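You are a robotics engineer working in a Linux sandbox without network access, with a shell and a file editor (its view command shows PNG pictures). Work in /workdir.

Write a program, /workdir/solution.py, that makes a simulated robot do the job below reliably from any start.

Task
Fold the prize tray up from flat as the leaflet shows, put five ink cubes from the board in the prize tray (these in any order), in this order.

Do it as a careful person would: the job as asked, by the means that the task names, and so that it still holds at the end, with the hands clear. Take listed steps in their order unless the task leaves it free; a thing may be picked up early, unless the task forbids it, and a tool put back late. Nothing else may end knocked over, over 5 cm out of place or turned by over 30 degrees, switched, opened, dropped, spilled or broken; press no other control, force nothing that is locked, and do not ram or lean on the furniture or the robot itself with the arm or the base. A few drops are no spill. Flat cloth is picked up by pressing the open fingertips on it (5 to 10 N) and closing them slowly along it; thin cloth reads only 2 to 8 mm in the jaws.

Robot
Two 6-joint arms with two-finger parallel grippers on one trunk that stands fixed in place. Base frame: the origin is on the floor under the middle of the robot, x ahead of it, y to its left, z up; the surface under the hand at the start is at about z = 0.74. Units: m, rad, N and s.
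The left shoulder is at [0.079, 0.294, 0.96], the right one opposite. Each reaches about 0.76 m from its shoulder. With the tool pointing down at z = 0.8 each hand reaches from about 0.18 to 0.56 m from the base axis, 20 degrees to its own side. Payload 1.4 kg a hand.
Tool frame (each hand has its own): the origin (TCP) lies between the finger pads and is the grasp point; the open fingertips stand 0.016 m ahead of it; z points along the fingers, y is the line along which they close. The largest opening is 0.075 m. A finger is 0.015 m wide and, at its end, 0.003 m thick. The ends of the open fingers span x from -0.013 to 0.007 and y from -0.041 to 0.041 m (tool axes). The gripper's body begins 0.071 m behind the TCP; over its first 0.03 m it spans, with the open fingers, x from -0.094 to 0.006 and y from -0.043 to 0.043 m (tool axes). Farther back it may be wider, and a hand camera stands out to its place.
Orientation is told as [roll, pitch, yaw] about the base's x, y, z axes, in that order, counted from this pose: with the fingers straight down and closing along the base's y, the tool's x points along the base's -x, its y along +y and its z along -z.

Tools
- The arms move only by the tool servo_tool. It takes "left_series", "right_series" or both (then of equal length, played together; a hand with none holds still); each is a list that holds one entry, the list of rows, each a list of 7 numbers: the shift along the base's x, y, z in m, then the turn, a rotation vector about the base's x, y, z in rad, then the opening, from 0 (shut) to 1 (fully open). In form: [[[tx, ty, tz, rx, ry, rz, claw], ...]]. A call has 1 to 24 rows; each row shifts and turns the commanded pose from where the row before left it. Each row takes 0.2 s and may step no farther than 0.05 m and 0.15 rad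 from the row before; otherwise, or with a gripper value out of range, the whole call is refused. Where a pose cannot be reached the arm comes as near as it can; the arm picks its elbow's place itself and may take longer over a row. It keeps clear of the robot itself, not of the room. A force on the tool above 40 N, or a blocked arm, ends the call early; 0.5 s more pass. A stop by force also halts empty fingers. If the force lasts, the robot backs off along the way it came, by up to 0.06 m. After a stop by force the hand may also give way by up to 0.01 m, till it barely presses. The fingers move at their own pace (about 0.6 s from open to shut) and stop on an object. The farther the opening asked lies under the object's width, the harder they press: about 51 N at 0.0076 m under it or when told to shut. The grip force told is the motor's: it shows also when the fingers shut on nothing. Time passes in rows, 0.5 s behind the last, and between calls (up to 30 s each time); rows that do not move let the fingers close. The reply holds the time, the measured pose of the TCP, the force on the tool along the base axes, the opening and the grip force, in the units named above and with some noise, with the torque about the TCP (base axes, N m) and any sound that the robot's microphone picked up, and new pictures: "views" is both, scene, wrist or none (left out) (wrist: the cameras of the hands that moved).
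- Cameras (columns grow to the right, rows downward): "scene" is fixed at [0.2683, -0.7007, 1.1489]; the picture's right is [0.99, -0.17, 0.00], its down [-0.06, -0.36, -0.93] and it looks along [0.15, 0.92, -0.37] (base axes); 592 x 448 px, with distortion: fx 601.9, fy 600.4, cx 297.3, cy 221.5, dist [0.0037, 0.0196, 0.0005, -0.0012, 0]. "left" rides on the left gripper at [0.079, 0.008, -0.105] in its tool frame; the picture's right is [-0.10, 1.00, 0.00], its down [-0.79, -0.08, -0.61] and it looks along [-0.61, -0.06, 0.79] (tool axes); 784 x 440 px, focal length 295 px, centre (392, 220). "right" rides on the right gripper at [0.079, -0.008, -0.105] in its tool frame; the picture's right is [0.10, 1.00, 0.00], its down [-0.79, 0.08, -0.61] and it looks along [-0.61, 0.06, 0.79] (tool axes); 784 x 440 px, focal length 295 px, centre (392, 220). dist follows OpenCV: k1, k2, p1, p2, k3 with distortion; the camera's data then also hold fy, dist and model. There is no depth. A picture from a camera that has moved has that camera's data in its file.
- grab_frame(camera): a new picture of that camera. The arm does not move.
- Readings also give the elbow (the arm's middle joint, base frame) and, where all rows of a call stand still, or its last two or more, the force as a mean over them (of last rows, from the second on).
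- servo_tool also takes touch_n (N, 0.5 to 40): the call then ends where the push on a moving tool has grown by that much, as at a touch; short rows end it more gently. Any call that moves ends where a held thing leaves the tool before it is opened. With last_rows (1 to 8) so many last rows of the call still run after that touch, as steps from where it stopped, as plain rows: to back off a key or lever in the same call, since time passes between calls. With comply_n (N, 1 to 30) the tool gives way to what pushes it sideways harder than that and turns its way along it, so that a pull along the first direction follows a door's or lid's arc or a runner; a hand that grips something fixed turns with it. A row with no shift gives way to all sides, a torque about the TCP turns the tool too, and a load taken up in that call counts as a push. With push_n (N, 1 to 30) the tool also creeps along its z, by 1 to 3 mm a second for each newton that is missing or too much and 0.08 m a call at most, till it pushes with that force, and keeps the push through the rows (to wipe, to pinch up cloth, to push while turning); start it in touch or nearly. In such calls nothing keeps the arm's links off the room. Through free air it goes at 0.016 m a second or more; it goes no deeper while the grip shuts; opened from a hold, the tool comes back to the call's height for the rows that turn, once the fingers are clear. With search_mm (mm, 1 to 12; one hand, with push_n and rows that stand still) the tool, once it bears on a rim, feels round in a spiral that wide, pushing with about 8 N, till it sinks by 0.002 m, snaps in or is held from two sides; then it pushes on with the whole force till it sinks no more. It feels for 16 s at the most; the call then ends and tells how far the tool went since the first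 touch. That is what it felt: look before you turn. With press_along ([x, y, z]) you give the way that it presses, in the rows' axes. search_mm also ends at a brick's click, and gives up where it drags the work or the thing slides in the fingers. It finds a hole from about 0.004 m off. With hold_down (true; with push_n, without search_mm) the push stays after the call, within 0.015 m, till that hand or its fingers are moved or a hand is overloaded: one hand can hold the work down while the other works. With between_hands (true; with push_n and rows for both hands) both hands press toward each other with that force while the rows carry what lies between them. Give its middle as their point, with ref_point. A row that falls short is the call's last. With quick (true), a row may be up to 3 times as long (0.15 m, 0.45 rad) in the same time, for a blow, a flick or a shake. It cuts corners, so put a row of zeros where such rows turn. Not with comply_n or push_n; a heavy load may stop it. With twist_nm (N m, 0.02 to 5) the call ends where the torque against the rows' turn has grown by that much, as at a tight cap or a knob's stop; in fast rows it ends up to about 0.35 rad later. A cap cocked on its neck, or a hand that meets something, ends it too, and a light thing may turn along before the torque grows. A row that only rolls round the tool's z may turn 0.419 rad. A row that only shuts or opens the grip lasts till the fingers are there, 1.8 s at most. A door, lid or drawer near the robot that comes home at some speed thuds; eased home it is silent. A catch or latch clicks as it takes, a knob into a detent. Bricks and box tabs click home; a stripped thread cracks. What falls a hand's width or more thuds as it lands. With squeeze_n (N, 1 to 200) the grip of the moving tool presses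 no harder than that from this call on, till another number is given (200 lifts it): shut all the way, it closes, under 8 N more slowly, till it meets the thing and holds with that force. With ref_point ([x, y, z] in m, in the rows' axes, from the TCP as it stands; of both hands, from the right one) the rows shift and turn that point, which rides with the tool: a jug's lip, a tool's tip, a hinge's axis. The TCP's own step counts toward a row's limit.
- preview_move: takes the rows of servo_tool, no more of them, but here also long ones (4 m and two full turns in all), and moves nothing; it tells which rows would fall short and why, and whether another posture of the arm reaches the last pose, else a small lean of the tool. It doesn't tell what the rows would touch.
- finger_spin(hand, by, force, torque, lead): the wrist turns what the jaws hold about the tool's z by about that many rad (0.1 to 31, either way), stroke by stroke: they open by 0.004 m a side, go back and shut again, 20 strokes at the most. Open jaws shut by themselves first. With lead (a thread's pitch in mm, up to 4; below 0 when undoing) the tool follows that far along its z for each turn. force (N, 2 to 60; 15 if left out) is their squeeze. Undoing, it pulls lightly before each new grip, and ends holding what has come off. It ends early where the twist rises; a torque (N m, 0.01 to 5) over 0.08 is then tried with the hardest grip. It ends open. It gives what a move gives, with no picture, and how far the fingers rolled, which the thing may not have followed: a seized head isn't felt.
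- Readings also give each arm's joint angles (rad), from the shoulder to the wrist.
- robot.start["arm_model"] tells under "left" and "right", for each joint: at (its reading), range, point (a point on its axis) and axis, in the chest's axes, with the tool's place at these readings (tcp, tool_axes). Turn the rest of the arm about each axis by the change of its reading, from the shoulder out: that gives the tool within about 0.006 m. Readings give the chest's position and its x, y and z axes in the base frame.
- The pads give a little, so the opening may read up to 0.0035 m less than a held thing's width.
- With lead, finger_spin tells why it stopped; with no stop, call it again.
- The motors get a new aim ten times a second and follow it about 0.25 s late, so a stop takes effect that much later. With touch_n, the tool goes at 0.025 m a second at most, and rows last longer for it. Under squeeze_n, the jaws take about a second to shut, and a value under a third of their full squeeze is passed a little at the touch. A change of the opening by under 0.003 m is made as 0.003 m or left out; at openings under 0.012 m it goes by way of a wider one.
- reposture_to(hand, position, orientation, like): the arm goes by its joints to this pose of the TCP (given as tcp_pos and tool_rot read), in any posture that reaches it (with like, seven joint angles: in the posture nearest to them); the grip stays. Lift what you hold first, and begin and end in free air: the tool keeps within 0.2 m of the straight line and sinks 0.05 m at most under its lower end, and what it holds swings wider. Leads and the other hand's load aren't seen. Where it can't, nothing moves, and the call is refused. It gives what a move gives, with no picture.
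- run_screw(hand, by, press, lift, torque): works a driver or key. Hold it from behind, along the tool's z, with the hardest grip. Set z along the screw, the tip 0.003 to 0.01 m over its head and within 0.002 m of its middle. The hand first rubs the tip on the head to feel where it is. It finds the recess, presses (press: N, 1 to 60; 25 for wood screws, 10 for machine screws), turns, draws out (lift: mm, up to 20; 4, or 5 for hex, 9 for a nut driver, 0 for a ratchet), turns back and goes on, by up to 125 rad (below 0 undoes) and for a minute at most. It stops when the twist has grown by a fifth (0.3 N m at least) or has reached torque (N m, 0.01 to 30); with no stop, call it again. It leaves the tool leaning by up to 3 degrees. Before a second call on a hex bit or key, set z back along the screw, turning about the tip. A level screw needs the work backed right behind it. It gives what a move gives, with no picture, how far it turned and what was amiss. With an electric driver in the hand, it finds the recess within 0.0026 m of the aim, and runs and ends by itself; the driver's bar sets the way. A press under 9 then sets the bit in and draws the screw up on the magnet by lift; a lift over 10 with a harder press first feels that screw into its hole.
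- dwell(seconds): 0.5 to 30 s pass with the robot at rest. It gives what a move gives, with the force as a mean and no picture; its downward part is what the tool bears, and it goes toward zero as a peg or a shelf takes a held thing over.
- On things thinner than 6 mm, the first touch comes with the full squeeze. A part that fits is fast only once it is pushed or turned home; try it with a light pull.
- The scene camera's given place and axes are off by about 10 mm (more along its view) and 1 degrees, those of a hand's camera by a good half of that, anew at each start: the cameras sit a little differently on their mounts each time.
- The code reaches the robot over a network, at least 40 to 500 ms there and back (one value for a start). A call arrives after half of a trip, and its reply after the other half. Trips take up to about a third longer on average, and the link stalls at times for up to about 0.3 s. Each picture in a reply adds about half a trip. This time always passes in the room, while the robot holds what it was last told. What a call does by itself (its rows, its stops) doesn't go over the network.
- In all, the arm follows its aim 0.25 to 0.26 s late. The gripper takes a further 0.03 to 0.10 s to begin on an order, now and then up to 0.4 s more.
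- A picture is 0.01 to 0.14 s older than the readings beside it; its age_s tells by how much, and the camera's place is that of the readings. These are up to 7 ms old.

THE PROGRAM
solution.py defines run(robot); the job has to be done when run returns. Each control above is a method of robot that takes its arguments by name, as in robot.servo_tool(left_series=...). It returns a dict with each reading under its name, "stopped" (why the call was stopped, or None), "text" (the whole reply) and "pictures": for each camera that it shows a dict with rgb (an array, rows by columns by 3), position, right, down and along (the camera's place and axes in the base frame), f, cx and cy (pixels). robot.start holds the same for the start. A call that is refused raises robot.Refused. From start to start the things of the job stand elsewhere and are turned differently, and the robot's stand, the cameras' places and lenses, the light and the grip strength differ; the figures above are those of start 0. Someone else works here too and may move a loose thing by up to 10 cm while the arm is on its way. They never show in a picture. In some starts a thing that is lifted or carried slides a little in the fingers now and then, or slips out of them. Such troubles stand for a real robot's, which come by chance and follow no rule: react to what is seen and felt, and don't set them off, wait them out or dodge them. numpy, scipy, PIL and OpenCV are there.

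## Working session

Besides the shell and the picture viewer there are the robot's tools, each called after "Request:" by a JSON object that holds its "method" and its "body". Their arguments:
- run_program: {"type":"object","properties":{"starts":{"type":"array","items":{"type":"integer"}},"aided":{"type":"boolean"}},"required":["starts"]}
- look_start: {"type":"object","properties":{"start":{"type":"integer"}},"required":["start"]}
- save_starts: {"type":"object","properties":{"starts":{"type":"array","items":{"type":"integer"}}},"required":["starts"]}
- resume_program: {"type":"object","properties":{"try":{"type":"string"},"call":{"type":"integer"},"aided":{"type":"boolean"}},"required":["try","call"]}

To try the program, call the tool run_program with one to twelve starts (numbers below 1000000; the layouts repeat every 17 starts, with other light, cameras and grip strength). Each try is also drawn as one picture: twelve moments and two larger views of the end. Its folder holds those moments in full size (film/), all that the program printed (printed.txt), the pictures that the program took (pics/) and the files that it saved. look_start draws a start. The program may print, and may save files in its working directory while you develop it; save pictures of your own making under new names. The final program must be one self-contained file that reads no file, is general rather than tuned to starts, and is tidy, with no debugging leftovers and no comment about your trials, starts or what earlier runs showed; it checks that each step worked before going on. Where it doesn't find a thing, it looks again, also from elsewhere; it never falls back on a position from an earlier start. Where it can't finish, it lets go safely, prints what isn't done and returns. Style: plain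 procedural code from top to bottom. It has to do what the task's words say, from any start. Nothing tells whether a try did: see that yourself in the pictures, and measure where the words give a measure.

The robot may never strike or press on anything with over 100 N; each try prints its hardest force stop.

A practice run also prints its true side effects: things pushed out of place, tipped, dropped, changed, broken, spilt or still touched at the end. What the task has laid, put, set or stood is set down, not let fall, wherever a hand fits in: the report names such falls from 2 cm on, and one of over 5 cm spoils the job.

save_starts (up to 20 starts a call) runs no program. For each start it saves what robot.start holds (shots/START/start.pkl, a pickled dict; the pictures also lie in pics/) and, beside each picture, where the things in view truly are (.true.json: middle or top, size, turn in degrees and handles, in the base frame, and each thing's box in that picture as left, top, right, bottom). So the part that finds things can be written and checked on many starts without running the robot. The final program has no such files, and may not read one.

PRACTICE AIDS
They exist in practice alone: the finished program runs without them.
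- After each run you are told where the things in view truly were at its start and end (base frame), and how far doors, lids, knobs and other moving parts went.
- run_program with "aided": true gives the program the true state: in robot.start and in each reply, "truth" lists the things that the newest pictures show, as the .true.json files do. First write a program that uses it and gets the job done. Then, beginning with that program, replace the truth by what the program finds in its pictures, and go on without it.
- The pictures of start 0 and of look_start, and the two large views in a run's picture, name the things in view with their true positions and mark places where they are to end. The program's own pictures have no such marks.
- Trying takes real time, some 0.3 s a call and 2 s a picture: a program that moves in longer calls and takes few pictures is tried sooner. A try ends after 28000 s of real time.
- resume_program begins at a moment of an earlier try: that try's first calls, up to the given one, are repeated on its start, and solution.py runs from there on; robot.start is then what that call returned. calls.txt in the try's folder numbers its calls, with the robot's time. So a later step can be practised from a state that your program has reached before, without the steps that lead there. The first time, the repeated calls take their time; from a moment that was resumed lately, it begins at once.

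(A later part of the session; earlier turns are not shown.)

```bash
cd /workdir && ls && wc -l a_base.py b_arm.py c_see.py d_fold.py e_cubes.py f_run.py dev.py
```

```text
__pycache__
a_base.py
aid.py
b_arm.py
c_see.py
cal.pkl
chk.py
cr.sh
ctl.py
d_fold.py
dev.py
e_cubes.py
ed.py
f.sh
f_run.py
fin.py
final.py
g.sh
h.sh
kin.py
last.sh
mk.sh
mont.py
old
pics
res.sh
runs
shots
show.py
solution.py
stage0.py
start0
steps.py
t_box.py
t_c.py
t_cu.py
t_lib.py
t_map.py
t_old.py
t_pl.py
t_w.py
v
vis1.py
x1.py
x2.py
x3.py
x4.py
x5.py
x6.py
x7.py
  105 a_base.py
  215 b_arm.py
  389 c_see.py
  466 d_fold.py
  247 e_cubes.py
   47 f_run.py
   55 dev.py
 1524 total
```

```bash
cd /workdir && cat a_base.py b_arm.py
```

```text
"""Fold the prize tray up from its flat blank, then put the five ink cubes from the board into it.

Lengths are in metres and angles in degrees, joint angles and rotation vectors in radians. Each hand is
commanded in a frame that lies on the table (origin 'c', axes 'T'). The tray is such a frame: x runs
across it, y along it; 'side' (-1, 1) picks a long wall and 'end' (-1, 1) an end wall.
"""
import collections
import itertools

import cv2
import numpy as np
from scipy.spatial.transform import Rotation

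X, Y, UP = np.eye(3)
TABLE = dict(c=np.array([0.0, 0.0, 0.74]), T=np.eye(3))

# The blank.
CARD = 0.0018
WALL_HINGE, WALL = 0.0633, 0.044
EAR_HINGE = 0.0934
END_HINGE, OUTER, TOP, INNER = 0.0958, 0.0441, 0.0048, 0.0428
QUARTER = np.array([[58, 187.5], [61, 140], [64.5, 140], [65.3, 149], [69, 153.3], [90, 153.3], [103.3, 128],
                    [105.7, 94.5], [107.2, 94.5]]) / 1000
OUTLINE = np.vstack([QUARTER, QUARTER[::-1] * [1, -1], QUARTER * [-1, -1], QUARTER[::-1] * [-1, 1]])
BOX = np.array([[1, 1], [1, -1], [-1, -1], [-1, 1]]) * [0.0655, 0.097]

# The ink cubes.
CUBES, CUBE, CUBE_HEIGHT, LABEL, BOARD = 5, 0.032, 0.02, 0.0253, 0.01

# The hands, in their tool frames.
TCP, TIP = np.zeros(3), np.array([0.0, 0.0, 0.016])
OPEN = 0.074
DOWN = np.diag([-1.0, 1.0, -1.0])
FINGER = np.array([[-45, 0, -39.5], [-7.35, 0, 16], [6, 0, 16], [6, 2.5, 16], [6, 7.07, -10.6], [8.7, 18.3, -45]]) / 1000


# ---------------------------------------------------------------- geometry

def sin(angle):
    return np.sin(np.radians(angle))


def cos(angle):
    return np.cos(np.radians(angle))


def rotation(vector):
    return Rotation.from_rotvec(vector).as_matrix()


def rotation_vector(R):
    return Rotation.from_matrix(R).as_rotvec()


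def about(axis, radians):
    K = np.array([[0, -axis[2], axis[1]], [axis[2], 0, -axis[0]], [-axis[1], axis[0], 0]])
    return np.eye(3) + np.sin(radians) * K + (1 - np.cos(radians)) * K @ K


def yawed(angle):
    return about(UP, np.radians(angle))


def heading(direction):
    return np.degrees(np.arctan2(direction[1], direction[0]))


def leaning(direction, angle):
    """The turn that swings an upright tool's fingertips toward a level direction."""
    return about(np.cross(direction, UP), np.radians(angle))


def facing(direction):
    """Axes of an upright tool whose camera looks toward a level direction."""
    return yawed(heading(direction)) @ DOWN


def nearest_rotation(M):
    U, _, V = np.linalg.svd(M)
    return U @ V


def points_along(corners, step, trim=0.0):
    """Evenly spread points on a chain of lines, and the direction of the line at each."""
    points, directions = [], []
    for a, b in zip(corners[:-1], corners[1:]):
        length = np.linalg.norm(b - a)
        n = max(1, int((length - 2 * trim) / step))
        for i in range(n):
            points.append(a + (b - a) / length * (trim + (i + 0.5) / n * (length - 2 * trim)))
            directions.append((b - a) / length)
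    return np.array(points), np.array(directions)


def solve(misfit, x, mean, spread, scale):
    """Robust least squares with a Gaussian prior. Gives the fit, its misfits and its covariance."""
    for _ in range(3):
        r = misfit(x)
        J = np.stack([(misfit(x + step) - r) / 1e-3 for step in np.diag(spread) * 1e-3], 1)
        w = 1 / (1 + (r / scale) ** 2)
        H = J.T @ (J * w[:, None]) + np.eye(len(x))
        x = x - spread * np.linalg.solve(H, J.T @ (w * r) + (x - mean) / spread)
    return x, misfit(x), np.linalg.inv(H) * np.outer(spread, spread)


# ---------------------------------------------------------------- the arms

JOINTS = [0, 1, 3, 4, 5, 6]
STIFFNESS = np.array([80.0, 80.0, 80.0, 25.0, 10.0, 10.0])
STICTION = np.radians([0.25, 0.65, 0.45, 0.28, 0.42, 0.38])
# What the readings miss: joint offsets, shift and tilt of the arm's foot, shift of the tool, sag under gravity.
ERROR_MEAN = np.radians(np.r_[np.zeros(10), -1.2, np.zeros(3), 0.05, 0.12, 0.6, 0.8])
ERROR_SPREAD = np.r_[np.radians([3, 1.5, 1.5, 4, 3, 5]), 0.01, 0.01, 0.02, np.radians([0.7, 0.7]), [0.001] * 3,
                     np.radians([0.05, 0.08, 0.2, 0.3])]


def make_hand(robot, name):
    model = robot.start['arm_model'][name]
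    axes = np.array(model['axis'])[JOINTS]
    chest = np.array(robot.start['chest position'])
    hand = dict(robot=robot, name=name, sign=1 if name == 'left' else -1, frame=TABLE,
                q0=np.array(model['at'])[JOINTS], limits=np.array(model['range'])[JOINTS],
                points=np.array(model['point'])[JOINTS] + chest, axes=axes / np.linalg.norm(axes, axis=1)[:, None],
                tcp=np.array(model['tcp']) + chest, tool=nearest_rotation(np.array(model['tool_axes']).T),
                errors=ERROR_MEAN.copy(), clicks=0, parked=False)
    hand['limits'][2, 0] = 0.3  # keep the elbow a little bent
    take_readings(hand, robot.start)
    forget_command(hand)
    hand['mount'] = find_mount(hand, robot.start['pictures'][name])
    return hand


def chain(hand, q):
    """Place and axes of the tool as the robot reads them, with a point on each joint's axis and that axis."""
    R, shift = np.eye(3), np.zeros(3)
    points, axes = np.zeros((6, 3)), np.zeros((6, 3))
    for i in range(6):
        points[i], axes[i] = R @ hand['points'][i] + shift, R @ hand['axes'][i]
        R = R @ about(hand['axes'][i], q[i] - hand['q0'][i])
        shift = points[i] - R @ hand['points'][i]
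    return R @ hand['tcp'] + shift, R @ hand['tool'], points, axes


def gravity_torques(hand, q):
    p, _, points, axes = chain(hand, q)
    centres = np.array([(points[1] + points[2]) / 2, (points[2] + points[3]) / 2, points[4], (points[5] + p) / 2])
    weights = 9.8 * np.array([1.4, 1.0, 0.7, 0.7])
    levers = [weights[k:] @ (centres[k:] - points[k + 1]) for k in range(4)]
    return np.array([lever[0] * axis[1] - lever[1] * axis[0] for lever, axis in zip(levers, axes[1:])])


def true_chain(hand, q, errors=None, frame=None):
    """The same as chain, with the arm's errors made up for, in the hand's frame."""
    errors = hand['errors'] if errors is None else errors
    frame = frame or hand['frame']
    p, R, points, axes = chain(hand, q + errors[:6] + np.r_[0, errors[14:] * gravity_torques(hand, q), 0])
    turn = frame['T'].T @ about(X, errors[9]) @ about(Y, errors[10])
    foot = hand['points'][0]
    origin = (foot + errors[6:9] - frame['c']) @ frame['T']
    return origin + turn @ (p + R @ errors[11:14] - foot), turn @ R, origin + (points - foot) @ turn.T, axes @ turn.T


def inverse(hand, forward, p, R, q):
    """Joint angles near q that bring the tool to a pose, and by how much they miss it."""
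    for _ in range(30):
        p1, R1, points, axes = forward(hand, q)
        miss = np.r_[p - p1, 0.3 * rotation_vector(R @ R1.T)]
        if np.linalg.norm(miss) < 5e-5:
            break
        J = np.vstack([np.cross(axes, p1 - points).T, 0.3 * axes.T])
        step = np.linalg.solve(J.T @ J + 5e-5 * np.eye(6), J.T @ miss)
        q = q + step * min(1, 0.4 / np.abs(step).max())
    return q, np.linalg.norm(miss)


def margin(hand, p, R, at=TIP):
    """How far the joints stay from their limits when the tool's point 'at' is at p; below zero if out of reach."""
    q, miss = inverse(hand, true_chain, p - R @ at, R, hand['q0'])
    return -1.0 if miss > 1e-3 else min((q - hand['limits'][:, 0]).min(), (hand['limits'][:, 1] - q).min())


def take_readings(hand, reply):
    name = hand['name']
    R = Rotation.from_euler('xyz', reply[name + '_tool_rot']).as_matrix() @ DOWN
    q = np.array(reply[name + '_joint angles'])[JOINTS]
    hand['q'] = inverse(hand, chain, np.array(reply[name + '_tcp_pos']), R, q)[0]
    hand['width'], hand['grip'] = reply[name + '_width'], reply[name + '_grip_force']
    hand['reply'] = reply
    hand['clicks'] += sum(line.count('click') for line in reply.get('text', '').split('\n') if line.startswith('heard'))


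def forget_command(hand):
    hand.update(aim=hand['q'].copy(), slack=np.zeros(6), load=np.zeros(6), push=np.zeros(3), opening=hand['width'])


def pose(hand, at=TIP):
    p, R = true_chain(hand, hand['q'])[:2]
    return p + R @ at, R


def plan_rows(hand, way, at, step, turn, mode):
    """Rows that lead the tool's point 'at' along a way, leading the soft joints by their friction and the wanted force.

    A stage of the way is (place, axes, opening, force); what is None or left out stays as it was.
    Mode 'free' starts from where the arm is; 'follow' does too, but keeps up the load that it bears there.
    """
    q, slack, opening, push = hand['aim'], hand['slack'], hand['opening'], hand['push']
    before, bias = q + slack + hand['load'], np.zeros(6)
    if mode == 'free':
        q, push, before = hand['q'], np.zeros(3), hand['q'] + slack
    if mode == 'follow':
        q, push, bias = hand['q'], np.zeros(3), np.clip(before - hand['q'] - slack, -0.12, 0.12)
    low, high = hand['limits'].T
    p, R = true_chain(hand, q)[:2]
    p, last = p + R @ at, chain(hand, before)
    rows, states = [], []
    for stage in way:
        p1, R1, opening1, push1 = [old if new is None else new for old, new in zip((p, R, opening, push), (*stage, *[None] * 4))]
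        spin = rotation_vector(R1 @ R.T)
        n = int(max(1, np.ceil(max(np.linalg.norm(p1 - p) / step, np.linalg.norm(spin) / turn, np.linalg.norm(push1 - push) / 3))))
        for k in np.arange(1, n + 1) / n:
            point, axes = p + k * (p1 - p), rotation(k * spin) @ R
            goal, miss = inverse(hand, true_chain, point - axes @ at, axes, q)
            if miss > 0.01 or np.abs(goal - q).max() > 0.8 or (goal < low - 0.1).any() or (goal > high + 0.1).any():
                raise ValueError('the %s hand cannot reach a place that it needs' % hand['name'])
            goal = np.clip(goal, low + 0.012, high - 0.012)
            q, slack = goal, np.clip(slack + 8 * (goal - q), -STICTION, STICTION)
            width, force = opening + k * (opening1 - opening), push + k * (push1 - push)
            points, axes = true_chain(hand, q)[2:]
            load = np.cross(axes, point - points) @ force / STIFFNESS + bias
            now = chain(hand, np.clip(q + slack + load, low + 0.005, high - 0.005))
            shift, twist = now[0] - last[0], rotation_vector(now[1] @ last[1].T)
            parts = int(max(1, np.ceil(max(np.linalg.norm(shift) / 0.048, np.linalg.norm(twist) / 0.145))))
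            rows += [[float(v) for v in (*shift / parts, *twist / parts, np.clip(width / 0.075, 0, 1))]] * parts
            states += [dict(aim=q, slack=slack, load=load, opening=width, push=force)] * parts
            last = now
        p, R, opening, push = p1, R1, opening1, push1
    return rows, states


def glide(hand, way, at=TIP, step=0.03, turn=0.1, mode=None, views=None, tag='', **options):
    """Move along a way (see plan_rows). False if the robot stopped short."""
    rows, states = plan_rows(hand, way, at, step, turn, mode)
    hand['parked'] = False
    for first in range(0, len(rows), 24):
        last = min(first + 24, len(rows))
        if views and last == len(rows):
            options['views'] = views
        reply = hand['robot'].servo_tool(**{hand['name'] + '_series': [rows[first:last]]}, **options)
        take_readings(hand, reply)
        hand.update(states[last - 1])
        log(hand, reply, tag, at, states[-1]['aim'])  # DEV
        if reply['stopped'] or 'out of reach' in reply['text']:
            forget_command(hand)
            hand['opening'] = states[last - 1]['opening']
            return False
    return True


def place(hand, p, R, opening=None, at=TIP, tries=2, **options):
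    """A short move in free air, corrected until the tool is there."""
    for _ in range(tries):
        if not glide(hand, [(p, R, opening)], at, mode='free', **options):
            return False
        p1, R1 = pose(hand, at)
        if np.linalg.norm(p1 - p) < 0.0015 and np.linalg.norm(rotation_vector(R1 @ R.T)) < 0.009:
            break
    return True


def travel(hand, p, R, opening=None, at=TIP, height=0.09, **options):
    """Rise clear of the things, cross over by the joints and come down to a pose."""
    low, high = hand['limits'].T

    def raised(q):
        point, axes = true_chain(hand, q)[:2]
        lack = max(0, height - (point + axes @ at)[2])
        return np.clip(inverse(hand, true_chain, point + lack * UP, axes, q)[0], low + 0.03, high - 0.03)

    ends = raised(hand['q']), raised(inverse(hand, true_chain, p - R @ at, R, hand['q0'])[0])
    n = int(np.abs(ends[1] - ends[0]).max() / 0.25) + 1
    poses = [true_chain(hand, raised(q))[:2] for q in np.linspace(*ends, n + 1)]
    way = [(point + axes @ at, axes, opening if i else None) for i, (point, axes) in enumerate(poses)]
    return glide(hand, way[int(pose(hand, at)[0][2] > height):] + [(p, R), ()], at, step=0.04, turn=0.14, mode='free', **options)


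def go_near(hand, p, R, opening=None, **options):
    """Take a picture from the place nearest to p, on the way to the middle of the hand's range, that the fingertips reach."""
    frame = hand['frame']
    middle = frame['T'].T @ (np.array([0.36, 0.2 * hand['sign'], TABLE['c'][2] + p[2]]) - frame['c'])
    for point in np.linspace(p, middle, 11):
        if (frame['c'] + frame['T'] @ point)[0] > 0.27 and margin(hand, point, R) > 0.08:
            return travel(hand, point, R, opening, views='wrist', **options)
    return False


def upright_for(hand, p, direction):
    """Of the two upright postures whose jaws close along a direction, the easier one to take."""
    now = pose(hand)[1]
    return max((facing(s * np.cross(UP, direction)) for s in (1, -1)),
               key=lambda R: min(0.6, margin(hand, p, R)) - 0.03 * np.linalg.norm(rotation_vector(R @ now.T)))


def let_go(hand, opening):
    """Take the load off where the hand has got to, then open the jaws."""
    glide(hand, [(*pose(hand), None, 0 * UP), ()])
    glide(hand, [(None, None, opening), (), ()], squeeze_n=200)


def withdraw(hand):
    """Let go of whatever is touched and rise clear of it."""
    let_go(hand, min(OPEN, hand['width'] + 0.025))
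    p = pose(hand)[0]
    glide(hand, [(np.r_[p[:2], max(p[2], 0.1)],)], mode='free', tag='away')


def park(hand):
    frame, hand['frame'] = hand['frame'], TABLE
    hand['parked'] = travel(hand, np.array([0.3, 0.4 * hand['sign'], 0.18]), DOWN, OPEN, height=0.14, squeeze_n=200)
    hand['frame'] = frame
```

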